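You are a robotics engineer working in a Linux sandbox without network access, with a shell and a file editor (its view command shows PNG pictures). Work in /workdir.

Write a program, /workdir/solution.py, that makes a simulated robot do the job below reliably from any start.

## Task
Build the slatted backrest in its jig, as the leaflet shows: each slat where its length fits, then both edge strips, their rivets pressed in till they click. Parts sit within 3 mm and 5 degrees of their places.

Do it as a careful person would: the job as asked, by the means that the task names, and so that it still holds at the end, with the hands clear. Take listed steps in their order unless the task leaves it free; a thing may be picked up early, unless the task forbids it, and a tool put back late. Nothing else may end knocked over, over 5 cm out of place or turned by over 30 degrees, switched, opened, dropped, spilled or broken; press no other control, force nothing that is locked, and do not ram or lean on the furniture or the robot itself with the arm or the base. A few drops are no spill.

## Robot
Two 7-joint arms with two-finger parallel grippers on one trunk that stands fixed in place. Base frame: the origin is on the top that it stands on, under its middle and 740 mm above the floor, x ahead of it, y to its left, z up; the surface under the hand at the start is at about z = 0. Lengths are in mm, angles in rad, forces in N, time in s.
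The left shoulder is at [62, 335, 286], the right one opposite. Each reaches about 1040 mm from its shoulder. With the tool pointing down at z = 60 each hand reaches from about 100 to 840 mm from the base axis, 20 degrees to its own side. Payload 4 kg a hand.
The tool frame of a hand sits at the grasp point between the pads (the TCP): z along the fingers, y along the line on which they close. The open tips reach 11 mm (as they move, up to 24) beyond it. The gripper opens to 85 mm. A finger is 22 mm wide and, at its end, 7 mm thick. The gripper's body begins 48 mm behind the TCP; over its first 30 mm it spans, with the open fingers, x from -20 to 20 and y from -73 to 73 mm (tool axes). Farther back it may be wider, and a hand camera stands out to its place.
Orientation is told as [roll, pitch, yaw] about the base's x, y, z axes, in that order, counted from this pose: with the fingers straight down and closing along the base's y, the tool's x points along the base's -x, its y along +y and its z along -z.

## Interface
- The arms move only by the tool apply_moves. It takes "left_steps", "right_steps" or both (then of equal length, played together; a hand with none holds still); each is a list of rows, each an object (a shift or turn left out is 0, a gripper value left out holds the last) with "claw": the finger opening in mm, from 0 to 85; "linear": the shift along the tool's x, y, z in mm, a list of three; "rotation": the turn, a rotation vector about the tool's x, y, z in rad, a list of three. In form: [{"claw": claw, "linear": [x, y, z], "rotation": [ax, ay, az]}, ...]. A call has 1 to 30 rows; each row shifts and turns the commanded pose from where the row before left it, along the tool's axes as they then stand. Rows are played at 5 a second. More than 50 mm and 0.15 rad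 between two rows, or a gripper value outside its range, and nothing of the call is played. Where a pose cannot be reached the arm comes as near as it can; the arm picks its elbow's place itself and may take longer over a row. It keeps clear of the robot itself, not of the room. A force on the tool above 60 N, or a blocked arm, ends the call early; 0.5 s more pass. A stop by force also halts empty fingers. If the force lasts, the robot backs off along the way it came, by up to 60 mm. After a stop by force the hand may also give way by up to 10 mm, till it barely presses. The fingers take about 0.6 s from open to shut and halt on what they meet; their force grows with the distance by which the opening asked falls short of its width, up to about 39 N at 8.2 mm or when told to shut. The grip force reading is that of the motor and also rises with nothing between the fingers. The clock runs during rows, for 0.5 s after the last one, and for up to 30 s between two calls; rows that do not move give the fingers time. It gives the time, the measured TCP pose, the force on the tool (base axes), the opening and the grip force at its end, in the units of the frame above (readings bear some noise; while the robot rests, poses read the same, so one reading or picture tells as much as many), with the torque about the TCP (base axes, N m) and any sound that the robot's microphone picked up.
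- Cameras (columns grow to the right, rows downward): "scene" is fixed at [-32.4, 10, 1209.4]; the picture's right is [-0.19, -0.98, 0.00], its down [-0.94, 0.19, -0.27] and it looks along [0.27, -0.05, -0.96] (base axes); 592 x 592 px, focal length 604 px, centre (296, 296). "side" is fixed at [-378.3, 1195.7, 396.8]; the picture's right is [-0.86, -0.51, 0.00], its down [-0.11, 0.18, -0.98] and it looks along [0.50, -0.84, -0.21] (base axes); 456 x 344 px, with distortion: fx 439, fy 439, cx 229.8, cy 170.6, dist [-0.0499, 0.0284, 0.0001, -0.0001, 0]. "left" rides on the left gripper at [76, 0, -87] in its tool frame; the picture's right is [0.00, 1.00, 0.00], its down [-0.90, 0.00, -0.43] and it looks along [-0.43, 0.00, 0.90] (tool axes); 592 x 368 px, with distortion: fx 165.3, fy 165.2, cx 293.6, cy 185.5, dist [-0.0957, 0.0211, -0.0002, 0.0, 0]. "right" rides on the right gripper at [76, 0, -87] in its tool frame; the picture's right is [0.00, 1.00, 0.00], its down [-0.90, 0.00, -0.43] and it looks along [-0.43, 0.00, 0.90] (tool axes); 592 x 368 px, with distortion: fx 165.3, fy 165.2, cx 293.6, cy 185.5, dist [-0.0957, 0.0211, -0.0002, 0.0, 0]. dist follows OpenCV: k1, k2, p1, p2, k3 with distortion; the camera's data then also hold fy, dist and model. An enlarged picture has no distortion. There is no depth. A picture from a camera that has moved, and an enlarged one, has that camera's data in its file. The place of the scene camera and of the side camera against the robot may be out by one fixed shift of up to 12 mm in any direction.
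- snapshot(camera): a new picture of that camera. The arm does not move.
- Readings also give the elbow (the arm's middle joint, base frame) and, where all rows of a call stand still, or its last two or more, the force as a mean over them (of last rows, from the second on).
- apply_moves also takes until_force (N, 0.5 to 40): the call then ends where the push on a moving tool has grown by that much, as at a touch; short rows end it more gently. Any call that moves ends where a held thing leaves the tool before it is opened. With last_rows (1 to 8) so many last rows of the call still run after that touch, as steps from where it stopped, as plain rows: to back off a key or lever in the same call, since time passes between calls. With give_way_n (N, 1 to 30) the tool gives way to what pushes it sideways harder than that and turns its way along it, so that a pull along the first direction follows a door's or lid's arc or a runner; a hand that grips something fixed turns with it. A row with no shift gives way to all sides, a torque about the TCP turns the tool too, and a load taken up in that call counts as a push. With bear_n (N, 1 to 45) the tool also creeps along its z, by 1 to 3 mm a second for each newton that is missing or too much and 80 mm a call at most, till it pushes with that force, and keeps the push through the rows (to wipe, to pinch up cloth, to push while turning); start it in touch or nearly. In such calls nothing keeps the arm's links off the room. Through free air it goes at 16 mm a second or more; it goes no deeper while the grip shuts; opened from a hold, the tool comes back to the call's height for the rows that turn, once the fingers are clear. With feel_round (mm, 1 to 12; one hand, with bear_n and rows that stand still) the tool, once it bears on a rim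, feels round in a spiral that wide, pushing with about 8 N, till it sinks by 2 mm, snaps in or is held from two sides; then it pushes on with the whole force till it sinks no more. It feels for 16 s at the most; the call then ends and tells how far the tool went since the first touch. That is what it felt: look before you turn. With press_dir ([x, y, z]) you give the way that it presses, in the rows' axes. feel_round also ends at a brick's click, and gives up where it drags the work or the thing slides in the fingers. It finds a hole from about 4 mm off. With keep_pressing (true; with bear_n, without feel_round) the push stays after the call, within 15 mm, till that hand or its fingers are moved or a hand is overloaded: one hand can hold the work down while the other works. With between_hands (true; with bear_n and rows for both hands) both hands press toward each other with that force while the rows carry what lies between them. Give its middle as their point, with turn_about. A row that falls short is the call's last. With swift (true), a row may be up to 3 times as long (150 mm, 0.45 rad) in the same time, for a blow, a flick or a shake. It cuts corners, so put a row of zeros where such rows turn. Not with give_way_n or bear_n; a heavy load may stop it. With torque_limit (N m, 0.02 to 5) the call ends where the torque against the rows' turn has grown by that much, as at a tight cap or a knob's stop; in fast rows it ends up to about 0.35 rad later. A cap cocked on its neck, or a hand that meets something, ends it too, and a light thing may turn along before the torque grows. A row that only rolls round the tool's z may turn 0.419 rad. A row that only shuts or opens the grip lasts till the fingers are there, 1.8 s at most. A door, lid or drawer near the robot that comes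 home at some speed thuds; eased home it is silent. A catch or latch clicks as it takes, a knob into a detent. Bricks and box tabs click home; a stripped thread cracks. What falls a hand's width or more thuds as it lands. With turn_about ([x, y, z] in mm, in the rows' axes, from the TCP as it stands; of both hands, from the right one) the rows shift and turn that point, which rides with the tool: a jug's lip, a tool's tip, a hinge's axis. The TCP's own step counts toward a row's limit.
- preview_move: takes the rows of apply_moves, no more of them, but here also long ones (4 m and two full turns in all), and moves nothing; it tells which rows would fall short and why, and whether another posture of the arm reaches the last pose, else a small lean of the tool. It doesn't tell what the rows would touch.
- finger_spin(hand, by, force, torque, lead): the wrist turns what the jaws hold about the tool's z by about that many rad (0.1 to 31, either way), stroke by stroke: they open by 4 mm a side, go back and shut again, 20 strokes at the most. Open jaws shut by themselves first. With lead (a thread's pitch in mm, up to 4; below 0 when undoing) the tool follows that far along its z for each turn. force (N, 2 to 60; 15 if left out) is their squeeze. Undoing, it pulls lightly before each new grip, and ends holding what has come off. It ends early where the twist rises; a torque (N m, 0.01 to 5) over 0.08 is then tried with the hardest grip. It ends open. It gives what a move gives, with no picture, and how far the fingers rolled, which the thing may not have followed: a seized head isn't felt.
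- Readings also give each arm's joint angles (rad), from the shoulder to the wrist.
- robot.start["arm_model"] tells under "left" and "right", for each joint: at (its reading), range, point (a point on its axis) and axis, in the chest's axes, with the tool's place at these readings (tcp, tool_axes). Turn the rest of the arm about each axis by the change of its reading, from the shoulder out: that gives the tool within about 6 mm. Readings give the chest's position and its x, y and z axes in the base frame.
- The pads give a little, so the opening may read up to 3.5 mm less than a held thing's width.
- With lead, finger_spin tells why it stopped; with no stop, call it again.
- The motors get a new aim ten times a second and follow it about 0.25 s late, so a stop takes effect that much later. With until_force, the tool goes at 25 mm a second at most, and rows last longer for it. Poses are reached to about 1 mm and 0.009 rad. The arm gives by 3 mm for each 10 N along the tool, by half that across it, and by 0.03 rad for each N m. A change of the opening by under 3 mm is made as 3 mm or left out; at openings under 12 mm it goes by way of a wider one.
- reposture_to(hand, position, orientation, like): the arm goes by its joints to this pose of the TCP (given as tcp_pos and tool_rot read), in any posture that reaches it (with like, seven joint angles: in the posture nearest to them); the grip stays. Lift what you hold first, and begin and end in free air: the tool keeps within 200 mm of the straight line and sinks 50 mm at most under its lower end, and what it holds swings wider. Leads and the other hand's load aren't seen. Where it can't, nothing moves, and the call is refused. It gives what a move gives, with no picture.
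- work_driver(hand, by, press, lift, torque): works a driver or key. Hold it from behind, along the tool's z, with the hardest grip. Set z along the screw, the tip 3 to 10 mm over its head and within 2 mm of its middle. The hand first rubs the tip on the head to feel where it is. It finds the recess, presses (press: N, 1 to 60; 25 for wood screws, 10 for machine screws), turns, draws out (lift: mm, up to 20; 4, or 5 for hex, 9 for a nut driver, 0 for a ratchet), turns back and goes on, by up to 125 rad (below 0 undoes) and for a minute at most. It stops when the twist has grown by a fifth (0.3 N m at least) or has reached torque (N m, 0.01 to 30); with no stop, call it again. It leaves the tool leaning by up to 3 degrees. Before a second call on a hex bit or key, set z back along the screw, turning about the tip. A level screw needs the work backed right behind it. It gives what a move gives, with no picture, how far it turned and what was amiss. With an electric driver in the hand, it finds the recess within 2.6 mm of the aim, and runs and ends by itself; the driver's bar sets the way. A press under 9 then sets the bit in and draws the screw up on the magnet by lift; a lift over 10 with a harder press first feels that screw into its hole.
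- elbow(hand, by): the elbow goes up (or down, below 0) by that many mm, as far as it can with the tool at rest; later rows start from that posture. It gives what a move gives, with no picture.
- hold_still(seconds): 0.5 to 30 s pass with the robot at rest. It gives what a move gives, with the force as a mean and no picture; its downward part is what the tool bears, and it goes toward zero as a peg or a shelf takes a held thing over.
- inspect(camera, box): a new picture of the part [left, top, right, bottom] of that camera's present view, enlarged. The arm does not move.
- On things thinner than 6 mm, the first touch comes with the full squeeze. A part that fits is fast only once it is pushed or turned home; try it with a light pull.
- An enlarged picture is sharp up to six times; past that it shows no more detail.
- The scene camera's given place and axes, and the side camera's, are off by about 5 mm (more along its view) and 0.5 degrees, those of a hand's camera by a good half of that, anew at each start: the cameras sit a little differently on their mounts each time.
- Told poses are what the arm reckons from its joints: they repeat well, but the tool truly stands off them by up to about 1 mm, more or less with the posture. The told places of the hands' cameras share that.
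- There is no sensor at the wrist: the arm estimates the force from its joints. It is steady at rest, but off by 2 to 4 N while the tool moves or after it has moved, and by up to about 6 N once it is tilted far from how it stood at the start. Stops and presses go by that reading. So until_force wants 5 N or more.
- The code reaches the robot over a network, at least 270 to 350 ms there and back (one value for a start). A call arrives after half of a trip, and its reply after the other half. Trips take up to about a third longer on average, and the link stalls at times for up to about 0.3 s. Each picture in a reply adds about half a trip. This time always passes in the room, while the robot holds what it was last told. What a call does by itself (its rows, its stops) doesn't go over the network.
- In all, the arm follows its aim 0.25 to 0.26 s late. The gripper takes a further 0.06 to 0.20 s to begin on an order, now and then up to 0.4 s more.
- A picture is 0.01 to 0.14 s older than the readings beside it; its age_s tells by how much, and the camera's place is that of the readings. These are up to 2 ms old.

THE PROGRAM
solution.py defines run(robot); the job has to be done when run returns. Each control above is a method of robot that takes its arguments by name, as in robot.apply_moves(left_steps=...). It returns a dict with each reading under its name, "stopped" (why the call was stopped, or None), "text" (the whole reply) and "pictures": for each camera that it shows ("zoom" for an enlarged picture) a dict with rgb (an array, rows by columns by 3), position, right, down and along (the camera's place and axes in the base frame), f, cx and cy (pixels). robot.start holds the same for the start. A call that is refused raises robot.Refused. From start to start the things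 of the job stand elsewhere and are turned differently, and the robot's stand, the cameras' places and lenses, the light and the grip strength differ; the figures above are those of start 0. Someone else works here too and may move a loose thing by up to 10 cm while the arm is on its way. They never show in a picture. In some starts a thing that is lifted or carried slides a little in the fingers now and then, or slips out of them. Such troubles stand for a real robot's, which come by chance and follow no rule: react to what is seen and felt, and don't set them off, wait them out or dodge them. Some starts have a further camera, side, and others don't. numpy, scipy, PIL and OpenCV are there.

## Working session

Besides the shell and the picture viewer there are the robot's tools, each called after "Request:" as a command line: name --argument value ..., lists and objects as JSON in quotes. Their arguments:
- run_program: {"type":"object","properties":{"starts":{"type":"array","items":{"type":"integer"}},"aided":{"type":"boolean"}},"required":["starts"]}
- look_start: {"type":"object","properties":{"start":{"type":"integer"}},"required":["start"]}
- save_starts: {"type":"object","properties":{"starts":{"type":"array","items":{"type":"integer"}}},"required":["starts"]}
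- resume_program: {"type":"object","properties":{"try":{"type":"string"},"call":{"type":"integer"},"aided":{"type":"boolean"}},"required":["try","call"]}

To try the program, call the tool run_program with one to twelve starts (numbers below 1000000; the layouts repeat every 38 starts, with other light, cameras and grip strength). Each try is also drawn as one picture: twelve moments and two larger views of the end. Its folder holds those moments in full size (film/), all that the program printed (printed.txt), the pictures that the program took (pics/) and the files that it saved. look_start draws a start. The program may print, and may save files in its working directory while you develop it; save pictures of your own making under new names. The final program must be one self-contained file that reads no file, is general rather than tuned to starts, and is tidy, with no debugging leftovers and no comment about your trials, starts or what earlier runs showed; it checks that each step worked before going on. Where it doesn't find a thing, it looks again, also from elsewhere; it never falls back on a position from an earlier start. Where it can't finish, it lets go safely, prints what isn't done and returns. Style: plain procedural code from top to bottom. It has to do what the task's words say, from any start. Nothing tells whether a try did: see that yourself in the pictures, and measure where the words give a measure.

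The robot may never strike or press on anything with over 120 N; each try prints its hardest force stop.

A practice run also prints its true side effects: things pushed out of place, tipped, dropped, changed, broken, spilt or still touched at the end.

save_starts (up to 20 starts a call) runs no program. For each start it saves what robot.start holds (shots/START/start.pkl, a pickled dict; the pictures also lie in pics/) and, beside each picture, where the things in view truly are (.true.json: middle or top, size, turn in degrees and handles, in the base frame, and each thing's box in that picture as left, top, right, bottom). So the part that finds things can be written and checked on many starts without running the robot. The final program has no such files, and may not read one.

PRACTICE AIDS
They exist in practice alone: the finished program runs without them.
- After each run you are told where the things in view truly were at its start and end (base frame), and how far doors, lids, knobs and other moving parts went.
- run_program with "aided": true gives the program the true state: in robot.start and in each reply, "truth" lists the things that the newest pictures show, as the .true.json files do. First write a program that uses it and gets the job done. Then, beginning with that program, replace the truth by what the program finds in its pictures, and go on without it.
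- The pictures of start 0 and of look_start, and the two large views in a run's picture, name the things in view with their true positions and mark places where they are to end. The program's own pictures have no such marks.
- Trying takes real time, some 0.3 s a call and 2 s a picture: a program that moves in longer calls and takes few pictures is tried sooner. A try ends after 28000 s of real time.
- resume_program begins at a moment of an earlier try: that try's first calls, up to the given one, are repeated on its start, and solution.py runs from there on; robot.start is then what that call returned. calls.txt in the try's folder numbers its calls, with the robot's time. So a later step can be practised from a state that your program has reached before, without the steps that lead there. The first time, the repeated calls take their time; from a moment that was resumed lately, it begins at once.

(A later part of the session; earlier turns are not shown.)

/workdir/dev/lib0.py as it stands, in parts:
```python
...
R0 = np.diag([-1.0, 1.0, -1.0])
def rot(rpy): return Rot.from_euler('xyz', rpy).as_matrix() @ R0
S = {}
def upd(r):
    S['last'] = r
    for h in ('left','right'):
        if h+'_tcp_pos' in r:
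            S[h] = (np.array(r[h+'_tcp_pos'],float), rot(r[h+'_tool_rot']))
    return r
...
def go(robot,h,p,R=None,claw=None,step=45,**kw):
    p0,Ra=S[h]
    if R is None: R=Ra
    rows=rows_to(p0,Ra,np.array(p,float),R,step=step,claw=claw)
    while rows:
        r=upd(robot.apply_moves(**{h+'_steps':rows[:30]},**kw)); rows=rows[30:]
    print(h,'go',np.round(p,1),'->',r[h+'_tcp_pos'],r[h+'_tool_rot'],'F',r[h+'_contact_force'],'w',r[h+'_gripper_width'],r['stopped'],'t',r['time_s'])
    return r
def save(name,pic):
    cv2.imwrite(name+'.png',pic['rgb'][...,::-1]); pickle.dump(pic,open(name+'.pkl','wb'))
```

Request:
run_program --starts '[0]' --aided true

```text
start 0: the program ran to its end; ended at 17 s after 12 calls; force stops 0; side effects: none; picture: runs/004_start0/film.png
truly, at the start (base frame, mm): back slat middle [370.0, 209.0, 14.0], turned 0.0 degrees; back slat middle [363.0, 254.0, 14.0], turned -3.0 degrees; back slat middle [362.0, 321.0, 14.0], turned 2.0 degrees; back slat middle [356.0, 360.0, 14.0], turned 0.0 degrees; back slat middle [356.0, -290.0, 14.0], turned 0.0 degrees; back slat middle [339.0, -340.0, 14.0], turned -3.0 degrees; back slat middle [331.0, -401.0, 14.0], turned 0.0 degrees; edge strip middle [419.0, 425.0, 4.0], turned -78.0 degrees; edge strip middle [423.0, -502.0, 4.0], turned 121.0 degrees; push rivet middle [161.0, -254.0, 8.0], turned 143.0 degrees; push rivet middle [261.0, -265.0, 6.0], turned 45.0 degrees; push rivet middle [313.0, -213.0, 6.0], turned -47.0 degrees; push rivet middle [217.0, -235.0, 6.0], turned 130.0 degrees; leaflet middle [668.0, 67.0, 133.0], turned -90.0 degrees; backrest frame middle [361.0, -15.0, 19.0], turned -90.0 degrees
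truly, at the end (base frame, mm): back slat middle [370.0, 209.0, 14.0], turned 0.0 degrees; back slat middle [363.0, 254.0, 14.0], turned -3.0 degrees; back slat middle [362.0, 321.0, 14.0], turned 2.0 degrees; back slat middle [356.0, 360.0, 14.0], turned 0.0 degrees; back slat middle [356.0, -290.0, 14.0], turned 0.0 degrees; back slat middle [339.0, -340.0, 14.0], turned -3.0 degrees; back slat middle [331.0, -401.0, 14.0], turned 0.0 degrees; edge strip middle [419.0, 425.0, 4.0], turned -78.0 degrees; edge strip middle [423.0, -502.0, 4.0], turned 121.0 degrees; push rivet middle [161.0, -254.0, 8.0], turned 143.0 degrees; push rivet middle [261.0, -265.0, 6.0], turned 45.0 degrees; push rivet middle [313.0, -213.0, 6.0], turned -47.0 degrees; push rivet middle [217.0, -235.0, 6.0], turned 130.0 degrees; backrest frame middle [361.0, -15.0, 19.0], turned -90.0 degrees; arm pad middle [326.0, 520.0, 14.0], turned -90.0 degrees; cross screwdriver middle [500.0, 627.0, 101.0], turned -90.0 degrees
/workdir/runs/004_start0 True
left go [400 300 330] -> [400.3, 299.1, 330.6] [0.0, 0.0, -0.002] F [0.4, -1.7, 0.1] w 85.2 None t 2.9
time_s: 2.9
left_tcp_pos: [400.3, 299.1, 330.6]
left_tool_rot: [0.0, 0.0, -0.002]
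left_contact_force: [0.4, -1.7, 0.1]
left_wrist_torque: [0.15, 0.09, -0.01]
left_gripper_width: 85.2
left_grasp_force: 0.2
left_joint angles: [-0.297, 0.101, -0.426, 1.686, 0.044, 1.363, 3.007]
left_elbow: [96.0, 347.1, 705.0]
right_tcp_pos: [457.0, -294.4, 326.6]
right_tool_rot: [-0.002, 0.0, 0.0]
right_contact_force: [-0.1, 0.2, 0.1]
right_wrist_torque: [-0.02, -0.03, 0.0]
right_gripper_width: 85.2
right_grasp_force: 0.1
right_joint angles: [-0.77, 0.593, -1.466, 1.522, 0.59, 1.552, 2.454]
right_elbow: [217.2, -497.9, 637.9]
left joints allow a turn about the tool's z of: [0.0, -6.109]
chest position: [-0.1, -0.0, 285.7]
chest axes: [[1.0, 0.0, 0.0], [0.0, 1.0, 0.0], [0.0, 0.0, 1.0]]
dict_keys(['stopped', 'text', 'time_s', 'left_tcp_pos', 'left_tool_rot', 'left_contact_force', 'left_wrist_torque', 'left_gripper_width', 'left_grasp_force', 'left_joint angles', 'left_elbow', 'right_tcp_pos', 'right_tool_rot', 'right_contact_force', 'right_wrist_torque', 'right_gripper_width', 'right_grasp_force', 'right_joint angles', 'right_elbow', "left joints allow a turn about the tool's z of", 'chest position', 'chest axes', 'truth', 'pictures'])
dict_keys([])
right go [460  30 300] -> [459.7, 31.5, 300.1] [0.004, -0.499, -0.002] F [1.8, 0.5, 1.5] w 85.2 None t 5.4
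1.67 times; it has an f, cx and cy of its own
{'position': array([350.7,  30.7, 338.9]), 'right': array([-2.0e-04,  1.0e+00,  4.7e-03]), 'down': array([ 0.5831, -0.0038,  0.8125]), 'along': array([ 0.8125,  0.003 , -0.583 ]), 'f': 275.8, 'cx': 274.8, 'cy': 347.1, 'age_s': 0.019, 'rgb': (373, 592, 3)}
right go [380 -15 200] -> [379.8, -16.5, 200.5] [-0.003, -0.004, 0.003] F [-0.1, -0.2, 0.5] w 85.2 None t 7.6
right go [300 -15 150] -> [300.4, -14.8, 149.7] [0.001, 0.002, -0.007] F [0.5, -0.3, 1.6] w 85.2 None t 9.5
right go [ 240 -240  120] -> [241.7, -239.5, 120.7] [0.0, 0.005, 0.002] F [-0.4, -0.2, 0.5] w 85.2 None t 13.4
right go [ 420 -480  140] -> [344.5, -377.1, 134.1] [0.002, 0.0, 0.009] F [0.5, -0.8, 0.3] w 85.2 stopped in row 6 (right hand): the arm was blocked (upper arm on something outside); the commanded pose is now the measured one t 16.6
```

```bash
cd /workdir; ls -R runs/004_start0; cat runs/004_start0/calls.txt
```

```text
runs/004_start0:
calls.txt
film
film.png
frame.pkl
frame.png
frame2.pkl
frame2.png
frame3.pkl
frame3.png
leaf.pkl
leaf.png
pics
printed.txt
riv.pkl
riv.png
solution.py
strip.pkl
strip.png

runs/004_start0/film:
00_0s.png
01_0s.png
02_5s.png
03_5s.png
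04_5s.png
05_5s.png
06_13s.png
07_13s.png
08_13s.png
09_13s.png
10_17s.png
11_17s.png

runs/004_start0/pics:
000_left.json
000_left.png
000_right.json
000_right.png
000_scene.json
000_scene.png
000_side.json
000_side.png
004_zoom.json
004_zoom.png
006_zoom.json
006_zoom.png
008_zoom.json
008_zoom.png
009_zoom.json
009_zoom.png
012_zoom.json
012_zoom.png
014_zoom.json
014_zoom.png
1 2.9 s apply_moves
2 5.4 s apply_moves
3 5.8 s inspect
4 7.6 s apply_moves
5 7.9 s inspect
6 9.5 s apply_moves
7 9.9 s inspect
8 10.4 s inspect
9 13.4 s apply_moves
10 13.7 s inspect
11 16.6 s apply_moves
12 16.9 s inspect
```

View /workdir/runs/004_start0/film.png

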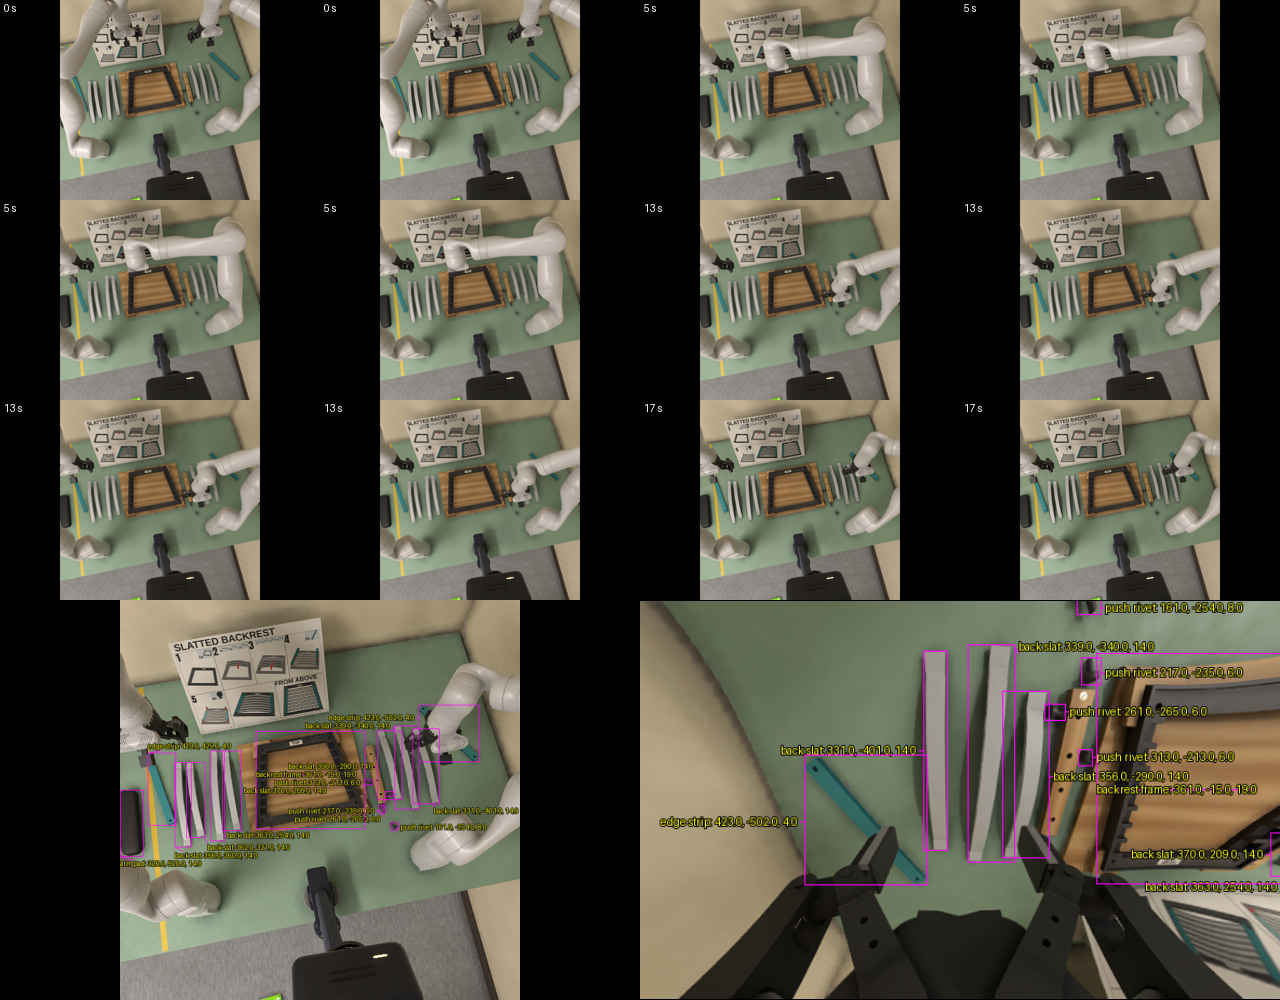

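View /workdir/runs/004_start0/leaf.png

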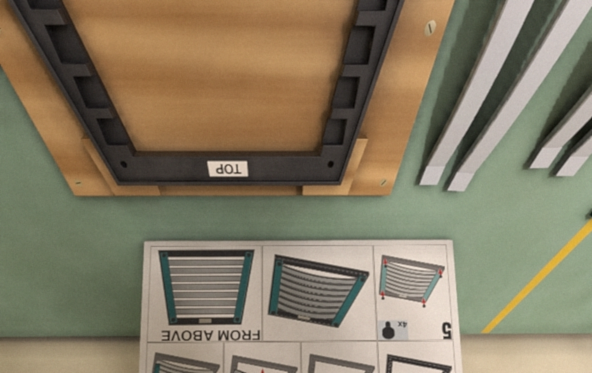

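View /workdir/runs/004_start0/frame.png

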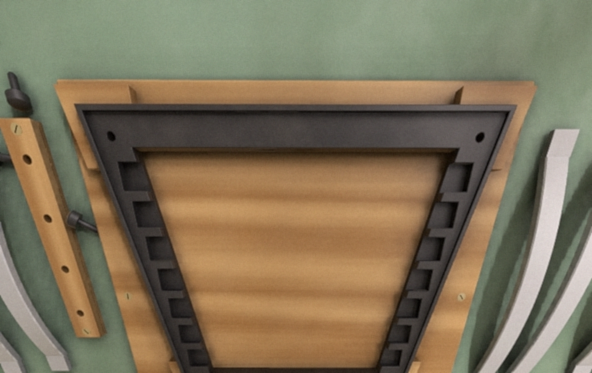

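View /workdir/runs/004_start0/frame2.png

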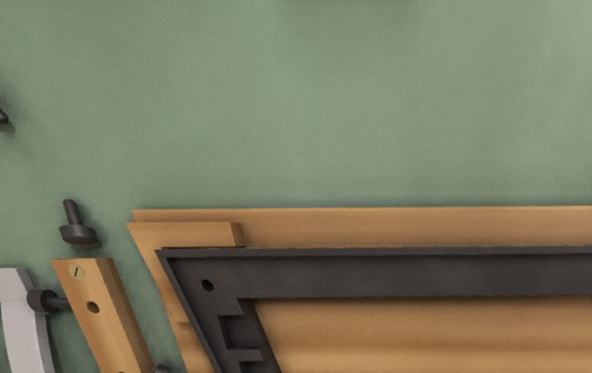

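View /workdir/runs/004_start0/riv.png

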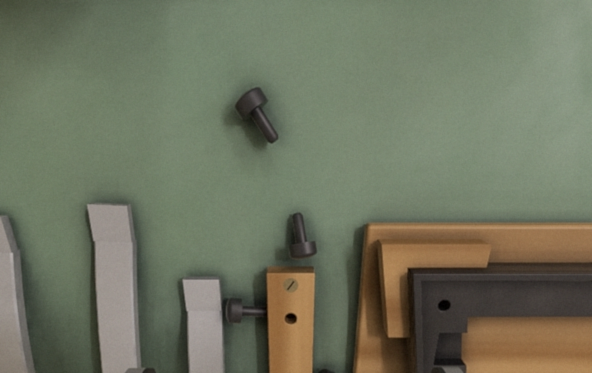

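```bash
cd /workdir; cat > dev/kin0.py <<'E'
CHEST=np.array([0,0,285.7])
def fk(m,q):
    R=np.eye(3); t=np.zeros(3); P=[];A=[]
    for p,a,q0,qi in zip(m['point'],m['axis'],m['at'],q):
        p=np.array(p)+CHEST; a=np.array(a)/np.linalg.norm(a)
        P.append(R@p+t); A.append(R@a)
        Q=Rot.from_rotvec(a*(qi-q0)).as_matrix()
        t=t+R@(p-Q@p); R=R@Q
    return R@(np.array(m['tcp'])+CHEST)+t, R@np.array(m['tool_axes']).T, np.array(P), np.array(A)
def ik(m,p,R,q):
    q=np.array(q,float)
    for it in range(100):
        t,Rt,P,A=fk(m,q)
        e=np.r_[(p-t)/300,Rot.from_matrix(R@Rt.T).as_rotvec(),-q[2]*0.3]
        J=np.vstack([np.cross(A,t-P).T/300,A.T,np.eye(7)[2]*0.3])
        dq=np.linalg.solve(J.T@J+1e-4*np.eye(7),J.T@e)
        q+=dq*min(1,0.4/max(np.abs(dq).max(),1e-9))
        if np.abs(e).max()<1e-4: break
    q=(q+np.pi)%(2*np.pi)-np.pi
    return q,np.abs(e).max()
E
cat dev/lib0.py dev/kin0.py > /tmp/t.py; cat >> /tmp/t.py <<'E'
np.set_printoptions(precision=3,suppress=True)
for s in (0,27,13):
  d=pickle.load(open(f'shots/{s}/start.pkl','rb'))
  for h in ('left','right'):
    m=d['arm_model'][h]
    print(s,h,np.array(m['at']))
    t,R,P,A=fk(m,np.zeros(7))
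    if s<30: print(t,R.round(3).tolist(),'\n',P.round(1).tolist(),'\n',A.round(3).tolist())
    for p,y in (([400,0,100],0),([400,0,100],1.57),([400,0,100],-1.57),([400,300*(1 if h=='left' else -1),100],0)):
        q,e=ik(m,np.array(p),rot([0,0,y]),[0,0.5,0,1.5,0,1,0]); print('   ',p,y,q,e<1e-3)
E
python3 /tmp/t.py; python3 - <<'E'
import pickle,numpy as np
np.set_printoptions(precision=2,suppress=True,linewidth=200)
for s in range(38):
    d=pickle.load(open(f'/workdir/shots/{s}/start.pkl','rb'))
    print(s,np.array(d['left_joint angles']),np.array(d['right_joint angles']),np.array(d['right_elbow']).round())
E
```

```text
0 left [ 0.298  0.636 -0.442  1.032  0.258  1.523  2.468]
[  59.963  328.517 1330.354] [[-1.0, 0.0, 0.0], [-0.0, -1.0, -0.0], [0.0, -0.0, 1.0]] 
 [[60.0, 330.0, 157.4], [60.0, 335.3, 285.7], [60.0, 341.7, 496.1], [60.0, 335.4, 706.5], [60.0, 329.0, 914.9], [60.0, 328.9, 1020.9], [60.0, 328.6, 1188.3]] 
 [[0.0, 0.0, -1.0], [-0.0, 1.0, 0.0], [-0.0, 0.0, 1.0], [-0.0, 1.0, -0.0], [-0.0, 0.0, 1.0], [-0.0, 1.0, -0.0], [0.0, -0.0, 1.0]]
    [400, 0, 100] 0 [0.768 0.626 0.    1.707 0.    0.808 2.374] True
    [400, 0, 100] 1.57 [0.767 0.626 0.    1.707 0.    0.808 0.804] True
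    [400, 0, 100] -1.57 [ 0.768  0.626 -0.     1.708  0.     0.808 -2.339] True
    [400, 300, 100] 0 [ 0.084  0.41  -0.     2.146  0.     0.585  3.057] True
0 right [-0.769  0.593 -1.465  1.522  0.59   1.552  2.455]
[  59.946 -328.746 1330.239] [[-1.0, -0.0, -0.0], [0.0, -1.0, -0.0], [-0.0, -0.0, 1.0]] 
 [[60.0, -330.0, 157.4], [60.1, -335.4, 285.7], [60.0, -341.8, 496.1], [60.0, -335.4, 706.5], [60.0, -329.1, 914.9], [60.0, -328.9, 1020.7], [60.0, -328.7, 1188.1]] 
 [[0.0, 0.0, 1.0], [0.0, 1.0, 0.0], [0.0, 0.0, -1.0], [0.0, 1.0, 0.0], [0.0, 0.0, -1.0], [0.0, 1.0, 0.0], [0.0, 0.0, -1.0]]
    [400, 0, 100] 0 [0.768 0.626 0.    1.707 0.    0.808 2.374] True
    [400, 0, 100] 1.57 [ 0.768  0.626 -0.     1.707  0.     0.808 -2.339] True
    [400, 0, 100] -1.57 [0.768 0.626 0.    1.707 0.    0.808 0.804] True
    [400, -300, 100] 0 [ 0.084  0.41  -0.     2.147  0.     0.585  3.057] True
27 left [ 0.611  0.726 -0.01   0.772  0.006  1.645  2.524]
[  60.002  328.551 1330.397] [[-1.0, 0.0, -0.0], [-0.0, -1.0, 0.0], [-0.0, 0.0, 1.0]] 
 [[60.0, 330.0, 157.4], [60.0, 335.4, 285.7], [60.0, 341.7, 496.1], [60.0, 335.4, 706.5], [60.0, 329.0, 914.9], [59.9, 328.8, 1020.9], [60.0, 328.6, 1188.4]] 
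 [[0.0, 0.0, -1.0], [0.0, 1.0, 0.0], [0.0, 0.0, 1.0], [-0.0, 1.0, 0.0], [-0.0, 0.0, 1.0], [-0.0, 1.0, -0.0], [-0.0, 0.0, 1.0]]
    [400, 0, 100] 0 [ 0.768  0.626 -0.     1.707 -0.     0.808  2.374] True
    [400, 0, 100] 1.57 [ 0.768  0.626  0.     1.707 -0.     0.808  0.804] True
    [400, 0, 100] -1.57 [ 0.768  0.626 -0.     1.708 -0.     0.808 -2.339] True
    [400, 300, 100] 0 [ 0.084  0.41   0.     2.147 -0.     0.585  3.057] True
27 right [-1.408  0.423  0.235  1.465 -0.1    1.264 -1.488]
[  59.857 -328.643 1330.359] [[-1.0, 0.0, -0.0], [-0.0, -1.0, 0.0], [-0.0, 0.0, 1.0]] 
 [[60.0, -330.0, 157.4], [60.0, -335.4, 285.7], [60.0, -341.8, 496.2], [59.9, -335.4, 706.5], [59.9, -329.0, 915.0], [59.9, -328.9, 1020.9], [59.9, -328.7, 1188.4]] 
 [[0.0, 0.0, 1.0], [-0.0, 1.0, 0.0], [0.0, 0.0, -1.0], [-0.0, 1.0, 0.0], [0.0, 0.0, -1.0], [-0.0, 1.0, -0.0], [0.0, -0.0, -1.0]]
    [400, 0, 100] 0 [ 0.768  0.626 -0.     1.707 -0.     0.808  2.374] True
    [400, 0, 100] 1.57 [ 0.768  0.626 -0.     1.708 -0.     0.808 -2.339] True
    [400, 0, 100] -1.57 [ 0.768  0.626  0.     1.707 -0.     0.808  0.804] True
    [400, -300, 100] 0 [0.084 0.41  0.    2.146 0.    0.585 3.057] True
13 left [ 0.59   0.734 -0.071  0.683  0.047  1.725  2.506]
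[  60.051  328.685 1330.32 ] [[-1.0, 0.0, -0.0], [-0.0, -1.0, -0.0], [-0.0, -0.0, 1.0]] 
 [[60.0, 330.0, 157.4], [60.0, 335.4, 285.7], [60.0, 341.8, 496.1], [59.9, 335.4, 706.5], [60.0, 329.0, 914.9], [59.9, 328.8, 1020.8], [60.0, 328.7, 1188.2]] 
 [[0.0, 0.0, -1.0], [-0.0, 1.0, 0.0], [-0.0, -0.0, 1.0], [-0.0, 1.0, -0.0], [-0.0, 0.0, 1.0], [-0.0, 1.0, 0.0], [-0.0, -0.0, 1.0]]
    [400, 0, 100] 0 [0.768 0.626 0.    1.707 0.    0.808 2.374] True
    [400, 0, 100] 1.57 [0.768 0.626 0.    1.707 0.    0.808 0.804] True
    [400, 0, 100] -1.57 [ 0.768  0.626 -0.     1.707  0.     0.808 -2.339] True
    [400, 300, 100] 0 [ 0.084  0.41  -0.     2.147  0.     0.585  3.057] True
13 right [-0.051  0.345  0.669  1.43  -0.213  1.438 -2.423]
[  59.976 -328.658 1330.351] [[-1.0, -0.0, 0.0], [0.0, -1.0, 0.0], [0.0, 0.0, 1.0]] 
 [[60.0, -330.0, 157.4], [60.0, -335.4, 285.7], [60.0, -341.8, 496.1], [60.0, -335.3, 706.5], [60.1, -329.0, 914.9], [60.0, -328.8, 1020.9], [60.0, -328.6, 1188.4]] 
 [[0.0, 0.0, 1.0], [-0.0, 1.0, 0.0], [-0.0, -0.0, -1.0], [0.0, 1.0, 0.0], [-0.0, -0.0, -1.0], [0.0, 1.0, 0.0], [-0.0, -0.0, -1.0]]
    [400, 0, 100] 0 [ 0.767  0.626 -0.     1.708  0.     0.808  2.374] True
    [400, 0, 100] 1.57 [ 0.768  0.626 -0.     1.707  0.     0.808 -2.339] True
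    [400, 0, 100] -1.57 [0.768 0.626 0.    1.708 0.    0.808 0.804] True
    [400, -300, 100] 0 [0.084 0.41  0.    2.147 0.    0.585 3.058] True
0 [ 0.3   0.64 -0.44  1.03  0.26  1.52  2.47] [-0.77  0.59 -1.47  1.52  0.59  1.55  2.45] [ 217. -498.  638.]
1 [ 0.55  0.71 -0.1   0.68  0.07  1.76  2.52] [-0.01  0.39  0.67  1.59 -0.25  1.25 -2.42] [ 223. -338.  674.]
2 [ 0.02  0.39 -0.62  1.64  0.24  1.19  2.44] [-0.07  0.34 -0.71  1.56  0.23  1.32  2.48] [ 197. -347.  683.]
3 [ 0.43  0.22 -0.31  1.52  0.07  1.41  2.4 ] [-0.79  0.57 -1.47  1.51  0.57  1.57  2.48] [ 208. -496.  643.]
4 [ 0.01  0.41 -0.67  1.61  0.27  1.22  2.41] [-0.49  0.47 -0.95  1.62  0.4   1.26  2.61] [ 220. -424.  664.]
5 [ 0.26  0.61 -0.46  1.05  0.26  1.53  2.48] [ 2.03 -0.56  1.24  1.82  0.53  1.52  2.27] [ 165. -523.  645.]
6 [ 0.43  0.68 -0.32  0.89  0.2   1.59  2.46] [ 0.01  0.58  0.73  1.34 -0.39  1.36 -2.43] [ 295. -334.  635.]
7 [ 0.09  0.35 -0.52  1.56  0.18  1.28  2.5 ] [-0.61  0.55 -1.3   1.42  0.53  1.55  2.48] [ 230. -460.  648.]
8 [ 0.55  0.72 -0.14  0.86  0.09  1.57  2.48] [ 0.27  0.41  0.95  1.36 -0.33  1.53 -2.49] [ 227. -292.  670.]
9 [ 0.47  0.69 -0.28  0.86  0.18  1.6   2.47] [-0.9   0.69 -1.62  1.66  0.69  1.53  2.38] [ 213. -543.  615.]
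10 [-0.01  0.3  -0.54  1.68  0.16  1.2   2.57] [-0.57  0.6  -1.28  1.52  0.58  1.45  2.41] [ 251. -465.  636.]
11 [ 0.18  0.61 -0.53  1.16  0.3   1.44  2.47] [-0.73  0.53 -1.38  1.45  0.52  1.58  2.52] [ 207. -476.  652.]
12 [ 0.44  0.68 -0.31  0.83  0.19  1.65  2.47] [ 0.38  0.27  0.98  1.74 -0.24  1.25 -2.48] [ 173. -295.  690.]
13 [ 0.59  0.73 -0.07  0.68  0.05  1.72  2.51] [-0.05  0.35  0.67  1.43 -0.21  1.44 -2.42] [ 206. -344.  680.]
14 [-0.1   0.31 -0.66  1.65  0.2   1.25  2.54] [-0.67  0.64 -1.41  1.54  0.63  1.5   2.39] [ 245. -491.  628.]
15 [ 0.61  0.8  -0.16  0.58  0.12  1.77  2.44] [ 1.89 -0.74  1.23  1.79  0.69  1.63  2.42] [ 156. -592.  601.]
16 [ 0.72  0.39 -0.13  1.5   0.05  1.25  2.29] [ 0.04  0.4   0.75  1.3  -0.27  1.54 -2.47] [ 229. -330.  671.]
17 [-0.02  0.31 -0.55  1.71  0.18  1.17  2.56] [-0.47  0.33 -1.12  1.56  0.3   1.43  2.47] [ 173. -398.  685.]
18 [-0.56  0.33 -1.2   1.55  0.3   1.48  2.49] [-0.45  0.58 -1.1   1.54  0.52  1.35  2.44] [ 258. -436.  642.]
19 [ 0.15  0.41 -0.54  1.51  0.21  1.28  2.43] [-0.48  0.32 -1.11  1.57  0.28  1.43  2.5 ] [ 167. -396.  688.]
20 [ 0.17  0.36 -0.5   1.38  0.17  1.44  2.48] [-0.5   0.53 -1.18  1.41  0.49  1.52  2.49] [ 238. -439.  651.]
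21 [ 0.61  0.73 -0.01  0.71  0.01  1.7   2.52] [-2.25 -0.7  -1.25  1.7  -0.67  1.67 -2.14] [ 226. -108.  602.]
22 [-0.55  0.74 -1.28  1.5   0.72  1.43  2.38] [-0.35  0.53 -0.97  1.46  0.44  1.39  2.5 ] [ 252. -409.  652.]
23 [-0.06  0.33 -0.65  1.62  0.21  1.26  2.51] [-0.72  0.7  -1.48  1.63  0.7   1.47  2.33] [ 251. -514.  612.]
24 [ 0.32  0.39 -0.34  1.37  0.13  1.4   2.48] [-0.72  0.58 -1.43  1.49  0.58  1.56  2.45] [ 223. -487.  641.]
25 [ 0.38  0.2  -0.35  1.54  0.07  1.41  2.41] [ 2.02 -0.71  1.34  1.76  0.69  1.58  2.4 ] [ 185. -568.  610.]
26 [ 0.07  0.39 -0.59  1.58  0.23  1.24  2.44] [-0.65  0.68 -1.41  1.58  0.67  1.46  2.33] [ 259. -495.  618.]
27 [ 0.61  0.73 -0.01  0.77  0.01  1.64  2.52] [-1.41  0.42  0.23  1.47 -0.1   1.26 -1.49] [  83. -503.  669.]
28 [ 0.32  0.41 -0.36  1.39  0.14  1.37  2.46] [-0.48  0.55 -1.17  1.42  0.5   1.49  2.48] [ 244. -437.  649.]
29 [ 0.1   0.33 -0.52  1.48  0.16  1.38  2.51] [-0.72  0.56 -1.24  1.51  0.53  1.44  2.61] [ 218. -482.  645.]
30 [ 0.23  0.45 -0.48  1.51  0.21  1.24  2.4 ] [-0.77  0.68 -1.51  1.62  0.68  1.5   2.36] [ 239. -519.  617.]
31 [ 0.44  0.24 -0.31  1.55  0.07  1.36  2.38] [-0.83  0.65 -1.54  1.59  0.65  1.53  2.4 ] [ 220. -521.  625.]
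32 [-0.61  0.47 -1.46  1.54  0.47  1.54  2.3 ] [-0.26  0.55 -0.86  1.5   0.43  1.29  2.49] [ 267. -392.  647.]
33 [ 0.32  0.63 -0.41  0.93  0.24  1.62  2.49] [-0.06  0.48  0.71  1.33 -0.31  1.44 -2.4 ] [ 259. -348.  656.]
34 [ 0.33  0.39 -0.35  1.32  0.13  1.45  2.47] [-0.6   0.59 -1.33  1.46  0.57  1.53  2.44] [ 242. -467.  640.]
35 [ 0.12  0.37 -0.53  1.54  0.19  1.28  2.47] [-0.77  0.55 -1.28  1.47  0.53  1.5   2.63] [ 208. -486.  648.]
36 [ 0.44  0.2  -0.29  1.52  0.06  1.43  2.42] [-0.76  0.6  -1.46  1.52  0.59  1.55  2.44] [ 221. -498.  637.]
37 [ 0.03  0.43 -0.73  1.48  0.29  1.34  2.37] [-0.67  0.69 -1.25  1.47  0.65  1.45  2.55] [ 259. -501.  615.]
```

```bash
cd /workdir; cat >> dev/kin0.py <<'E'
def rpy(R): return Rot.from_matrix(R@R0).as_euler('xyz').tolist()
def jump(robot,h,p,R):
    m=robot.start['arm_model'][h]; p=np.array(p,float)
    base=np.array(m['point'][0]); a=np.arctan2(p[1]-base[1],p[0]-base[0])*(-1 if h=='left' else 1)
    q,e=ik(m,p,R,[a,0.5,0,1.5,0,1,0])
    try: r=upd(robot.reposture_to(hand=h,position=p.tolist(),orientation=rpy(R),like=q.tolist()))
    except robot.Refused as ex:
        print('REFUSED',p,q.round(2),e,ex); return None
    print(h,'jump',p.round(1),q.round(2),'->',r[h+'_tcp_pos'],r[h+'_joint angles'],r[h+'_elbow'],r['stopped'],'t',r['time_s'])
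    return r
def proj(pic,P):
    P=np.atleast_2d(P)-pic['position']
    x=P@pic['right']/(P@pic['along']); y=P@pic['down']/(P@pic['along'])
    if 'dist' in pic:
        k1,k2,p1,p2,k3=pic['dist']; r2=x*x+y*y; g=1+k1*r2+k2*r2**2+k3*r2**3
        x,y=x*g+2*p1*x*y+p2*(r2+2*x*x),y*g+p1*(r2+2*y*y)+2*p2*x*y
    return np.c_[pic['cx']+pic['f']*x,pic['cy']+pic.get('fy',pic['f'])*y]
def campose(C,yaw,tilt=0.0):
    # tool pose that puts the camera at C looking down (tilt=0)
    R=rot([0,0,yaw])@Rot.from_rotvec([0,0.4456+tilt,0]).as_matrix()
    return np.array(C)-R@np.array([76,0,-87]),R
def zoom(robot,h,name,c=(294,185),half=50):
    z=robot.inspect(camera=h,box=[c[0]-half,c[1]-half,c[0]+half,c[1]+half]); p=z['pictures']['zoom']
    p['tcp']=np.array(S[h][0]); p['R']=S[h][1]; save(name,p); print(name,z['text'],p['rgb'].shape,p['f'],p['cx'],p['cy'])
    return p
E
cat dev/lib0.py dev/kin0.py > solution.py; cat >> solution.py <<'E'
def run(robot):
    upd(robot.start)
    jump(robot,'left',[400,330,330],rot([0,0,-1.57]))
    jump(robot,'right',[400,-250,330],rot([0,0,1.57]))
    p,R=campose([430,60,330],np.pi*0.999,0)
    jump(robot,'right',[400,60,260],rot([0,0,0])@Rot.from_rotvec([0,-0.1,0]).as_matrix())
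    z=robot.inspect(camera='right',box=[205,110,385,260]); save('leaf',z['pictures']['zoom'])
    p,R=campose([361,-15,330],0,0)
    r=go(robot,'right',p,R); print(r['right_joint angles'],r['right_elbow'])
    zoom(robot,'right','top',half=95)
    for i,c in enumerate([(270,-150),(270,120),(361,120),(450,100),(450,-130),(361,-150)]):
        p,R=campose([c[0],c[1],200],0,0)
        r=go(robot,'right',p,R); print(r['right_joint angles'],r['right_elbow'])
        zoom(robot,'right','c%d'%i)
    p,R=campose([330,-260,200],np.pi/2,0)
    r=jump(robot,'right',p,R)
    zoom(robot,'right','hold',half=100)
    r=go(robot,'right',[420,-480,140]); print(r['right_joint angles'],r['right_elbow'])
    r=go(robot,'right',[320,-330,140]); print(r['right_joint angles'],r['right_elbow'])
    r=go(robot,'right',[320,-30,140]); print(r['right_joint angles'],r['right_elbow'])
    r=go(robot,'right',[320,-330,140]); print(r['right_joint angles'],r['right_elbow'])
E
```

```text
(no output)
```

Request:
run_program --starts '[0]'

```text
start 0: the program ran to its end; ended at 84 s after 24 calls; force stops 0; side effects: none; picture: runs/005_start0/film.png
truly, at the start (base frame, mm): back slat middle [370.0, 209.0, 14.0], turned 0.0 degrees; back slat middle [363.0, 254.0, 14.0], turned -3.0 degrees; back slat middle [362.0, 321.0, 14.0], turned 2.0 degrees; back slat middle [356.0, 360.0, 14.0], turned 0.0 degrees; back slat middle [356.0, -290.0, 14.0], turned 0.0 degrees; back slat middle [339.0, -340.0, 14.0], turned -3.0 degrees; back slat middle [331.0, -401.0, 14.0], turned 0.0 degrees; edge strip middle [419.0, 425.0, 4.0], turned -78.0 degrees; edge strip middle [423.0, -502.0, 4.0], turned 121.0 degrees; push rivet middle [161.0, -254.0, 8.0], turned 143.0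 degrees; push rivet middle [261.0, -265.0, 6.0], turned 45.0 degrees; push rivet middle [313.0, -213.0, 6.0], turned -47.0 degrees; push rivet middle [217.0, -235.0, 6.0], turned 130.0 degrees; leaflet middle [668.0, 67.0, 133.0], turned -90.0 degrees; backrest frame middle [361.0, -15.0, 19.0], turned -90.0 degrees
truly, at the end (base frame, mm): back slat middle [370.0, 209.0, 14.0], turned 0.0 degrees; back slat middle [363.0, 254.0, 14.0], turned -3.0 degrees; back slat middle [362.0, 321.0, 14.0], turned 2.0 degrees; back slat middle [356.0, 360.0, 14.0], turned 0.0 degrees; back slat middle [356.0, -290.0, 14.0], turned 0.0 degrees; back slat middle [339.0, -340.0, 14.0], turned -3.0 degrees; back slat middle [331.0, -401.0, 14.0], turned 0.0 degrees; edge strip middle [419.0, 425.0, 4.0], turned -78.0 degrees; edge strip middle [423.0, -502.0, 4.0], turned 121.0 degrees; push rivet middle [161.0, -254.0, 8.0], turned 143.0 degrees; push rivet middle [261.0, -265.0, 6.0], turned 45.0 degrees; push rivet middle [313.0, -213.0, 6.0], turned -47.0 degrees; push rivet middle [217.0, -235.0, 6.0], turned 130.0 degrees; backrest frame middle [361.0, -15.0, 19.0], turned -90.0 degrees; cross screwdriver middle [500.0, 627.0, 101.0], turned -90.0 degrees; arm pad middle [326.0, 520.0, 14.0], turned -90.0 degrees
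63, 0.616, -0.12, 1.941, -0.15, 0.991, 2.773] [288.9, -249.2, 629.9]
c0 3.66 times; it has an f, cx and cy of its own (373, 592, 3) 605.4 294.5 188.4
right go [301.1 120.   88.7] -> [303.2, 118.9, 88.7] [0.002, 0.452, -0.007] F [-0.1, -0.2, -0.4] w 85.2 None t 46.9
[0.789, 0.906, -0.154, 1.283, -0.244, 1.25, 2.346] [297.0, -99.0, 546.1]
c1 3.66 times; it has an f, cx and cy of its own (373, 592, 3) 605.4 294.5 188.4
right go [392.1 120.   88.7] -> [390.6, 121.0, 88.2] [-0.003, 0.443, 0.0] F [0.5, 0.0, 0.1] w 85.2 None t 49.4
[0.714, 1.045, -0.145, 0.962, -0.188, 1.457, 2.388] [338.0, -96.1, 497.9]
c2 3.66 times; it has an f, cx and cy of its own (373, 592, 3) 605.4 294.5 188.4
right go [481.1 100.   88.7] -> [481.7, 100.1, 89.0] [-0.003, 0.443, 0.0] F [0.6, 0.7, 0.4] w 85.2 None t 51.5
[0.628, 1.222, -0.134, 0.555, -0.15, 1.714, 2.452] [383.1, -102.4, 431.0]
c3 3.66 times; it has an f, cx and cy of its own (373, 592, 3) 605.4 294.5 188.4
right go [ 481.1 -130.    88.7] -> [480.1, -130.0, 88.0] [0.007, 0.45, 0.003] F [0.6, 0.4, 0.3] w 85.2 None t 54.1
[0.298, 0.909, -0.084, 1.269, -0.096, 1.388, 2.817] [377.9, -238.1, 545.1]
c4 3.66 times; it has an f, cx and cy of its own (373, 592, 3) 605.4 294.5 188.4
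right go [ 392.1 -150.    88.7] -> [392.5, -149.9, 89.4] [0.0, 0.441, 0.002] F [0.7, 0.3, -0.9] w 85.2 None t 56.1
[0.307, 0.74, -0.094, 1.646, -0.106, 1.169, 2.813] [332.0, -249.0, 596.9]
c5 3.66 times; it has an f, cx and cy of its own (373, 592, 3) 605.4 294.5 188.4
right jump [ 330.  -228.9   88.7] [ 0.71  0.53 -0.    2.13  0.46  0.83 -2.65] -> [330.2, -228.6, 88.5] [0.749, 0.532, 0.052, 2.136, 0.429, 0.815, -2.62] [220.0, -187.9, 648.0] None t 73.2
hold 1.74 times; it has an f, cx and cy of its own (373, 592, 3) 288.0 295.1 187.4
right go [ 420 -480  140] -> [418.5, -480.0, 141.1] [0.002, 0.44, 1.576] F [-0.7, 0.2, -1.4] w 85.2 None t 76.2
[0.096, 0.412, 0.195, 2.084, 0.579, 0.7, -1.941] [230.0, -318.9, 671.1]
right go [ 320 -330  140] -> [321.3, -329.5, 138.8] [0.0, 0.443, 1.574] F [-0.2, 0.5, -1.4] w 85.2 None t 78.6
[0.545, 0.309, 0.096, 2.283, 0.513, 0.82, -2.423] [173.1, -267.9, 686.0]
right go [320 -30 140] -> [321.3, -28.8, 139.1] [0.0, 0.443, 1.574] F [-0.5, -1.2, -1.0] w 85.2 None t 81.0
[0.972, 0.674, -0.089, 1.576, 0.283, 1.299, -2.751] [211.9, -115.9, 614.9]
right go [ 320 -330  140] -> [318.8, -331.8, 141.5] [0.0, 0.439, 1.574] F [-0.8, 1.6, -0.4] w 85.2 None t 83.4
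[0.531, 0.295, 0.082, 2.288, 0.515, 0.827, -2.421] [169.0, -272.0, 687.9]
```

```bash
cd /workdir; head -20 runs/005_start0/printed.txt; cd runs/005_start0; python3 - <<'E'
import cv2,numpy as np
L=[cv2.imread(f'c{i}.png') for i in range(6)]
M=np.vstack([np.hstack(L[0:3]),np.hstack(L[3:6])])
M=(255*(M/255.)**0.6).astype(np.uint8)
cv2.imwrite('/workdir/view/a.png',M)
l=cv2.imread('leaf.png')[::-1,::-1]
cv2.imwrite('/workdir/view/b.png',cv2.resize(l,None,fx=2,fy=2,interpolation=cv2.INTER_CUBIC))
E
```

```text
left jump [400. 330. 330.] [-0.    0.08  0.    1.7   0.    1.36 -1.57] -> [400.3, 330.0, 330.5] [0.077, 0.075, 0.084, 1.705, -0.003, 1.36, -1.559] [92.0, 332.9, 705.1] None t 12.5
right jump [ 400. -250.  330.] [ 0.23  0.1   0.    1.68  0.    1.36 -1.8 ] -> [400.0, -249.6, 329.7] [0.161, 0.105, -0.077, 1.676, 0.009, 1.365, -1.812] [103.9, -328.1, 704.0] None t 25.7
right jump [400.  60. 260.] [ 0.9   0.49 -0.    1.37  0.08  1.22  2.22] -> [400.2, 60.2, 260.0] [0.862, 0.489, -0.054, 1.374, 0.106, 1.222, 2.196] [192.1, -183.9, 658.0] None t 38.2
right go [392.1 -15.  218.7] -> [391.9, -15.2, 219.5] [0.002, 0.44, 0.009] F [0.3, 0.7, -0.9] w 85.2 None t 40.4
[0.515, 0.695, -0.154, 1.243, -0.161, 1.566, 2.529] [297.1, -203.2, 609.9]
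top 1.85 times; it has an f, cx and cy of its own (373, 592, 3) 305.1 295.1 187.5
right go [ 301.1 -150.    88.7] -> [300.9, -149.8, 89.7] [-0.004, 0.443, 0.0] F [0.5, -0.9, -0.1] w 85.2 None t 43.5
[0.363, 0.616, -0.12, 1.941, -0.15, 0.991, 2.773] [288.9, -249.2, 629.9]
c0 3.66 times; it has an f, cx and cy of its own (373, 592, 3) 605.4 294.5 188.4
right go [301.1 120.   88.7] -> [303.2, 118.9, 88.7] [0.002, 0.452, -0.007] F [-0.1, -0.2, -0.4] w 85.2 None t 46.9
[0.789, 0.906, -0.154, 1.283, -0.244, 1.25, 2.346] [297.0, -99.0, 546.1]
c1 3.66 times; it has an f, cx and cy of its own (373, 592, 3) 605.4 294.5 188.4
right go [392.1 120.   88.7] -> [390.6, 121.0, 88.2] [-0.003, 0.443, 0.0] F [0.5, 0.0, 0.1] w 85.2 None t 49.4
[0.714, 1.045, -0.145, 0.962, -0.188, 1.457, 2.388] [338.0, -96.1, 497.9]
c2 3.66 times; it has an f, cx and cy of its own (373, 592, 3) 605.4 294.5 188.4
right go [481.1 100.   88.7] -> [481.7, 100.1, 89.0] [-0.003, 0.443, 0.0] F [0.6, 0.7, 0.4] w 85.2 None t 51.5
[0.628, 1.222, -0.134, 0.555, -0.15, 1.714, 2.452] [383.1, -102.4, 431.0]
c3 3.66 times; it has an f, cx and cy of its own (373, 592, 3) 605.4 294.5 188.4
right go [ 481.1 -130.    88.7] -> [480.1, -130.0, 88.0] [0.007, 0.45, 0.003] F [0.6, 0.4, 0.3] w 85.2 None t 54.1
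[0.298, 0.909, -0.084, 1.269, -0.096, 1.388, 2.817] [377.9, -238.1, 545.1]
```

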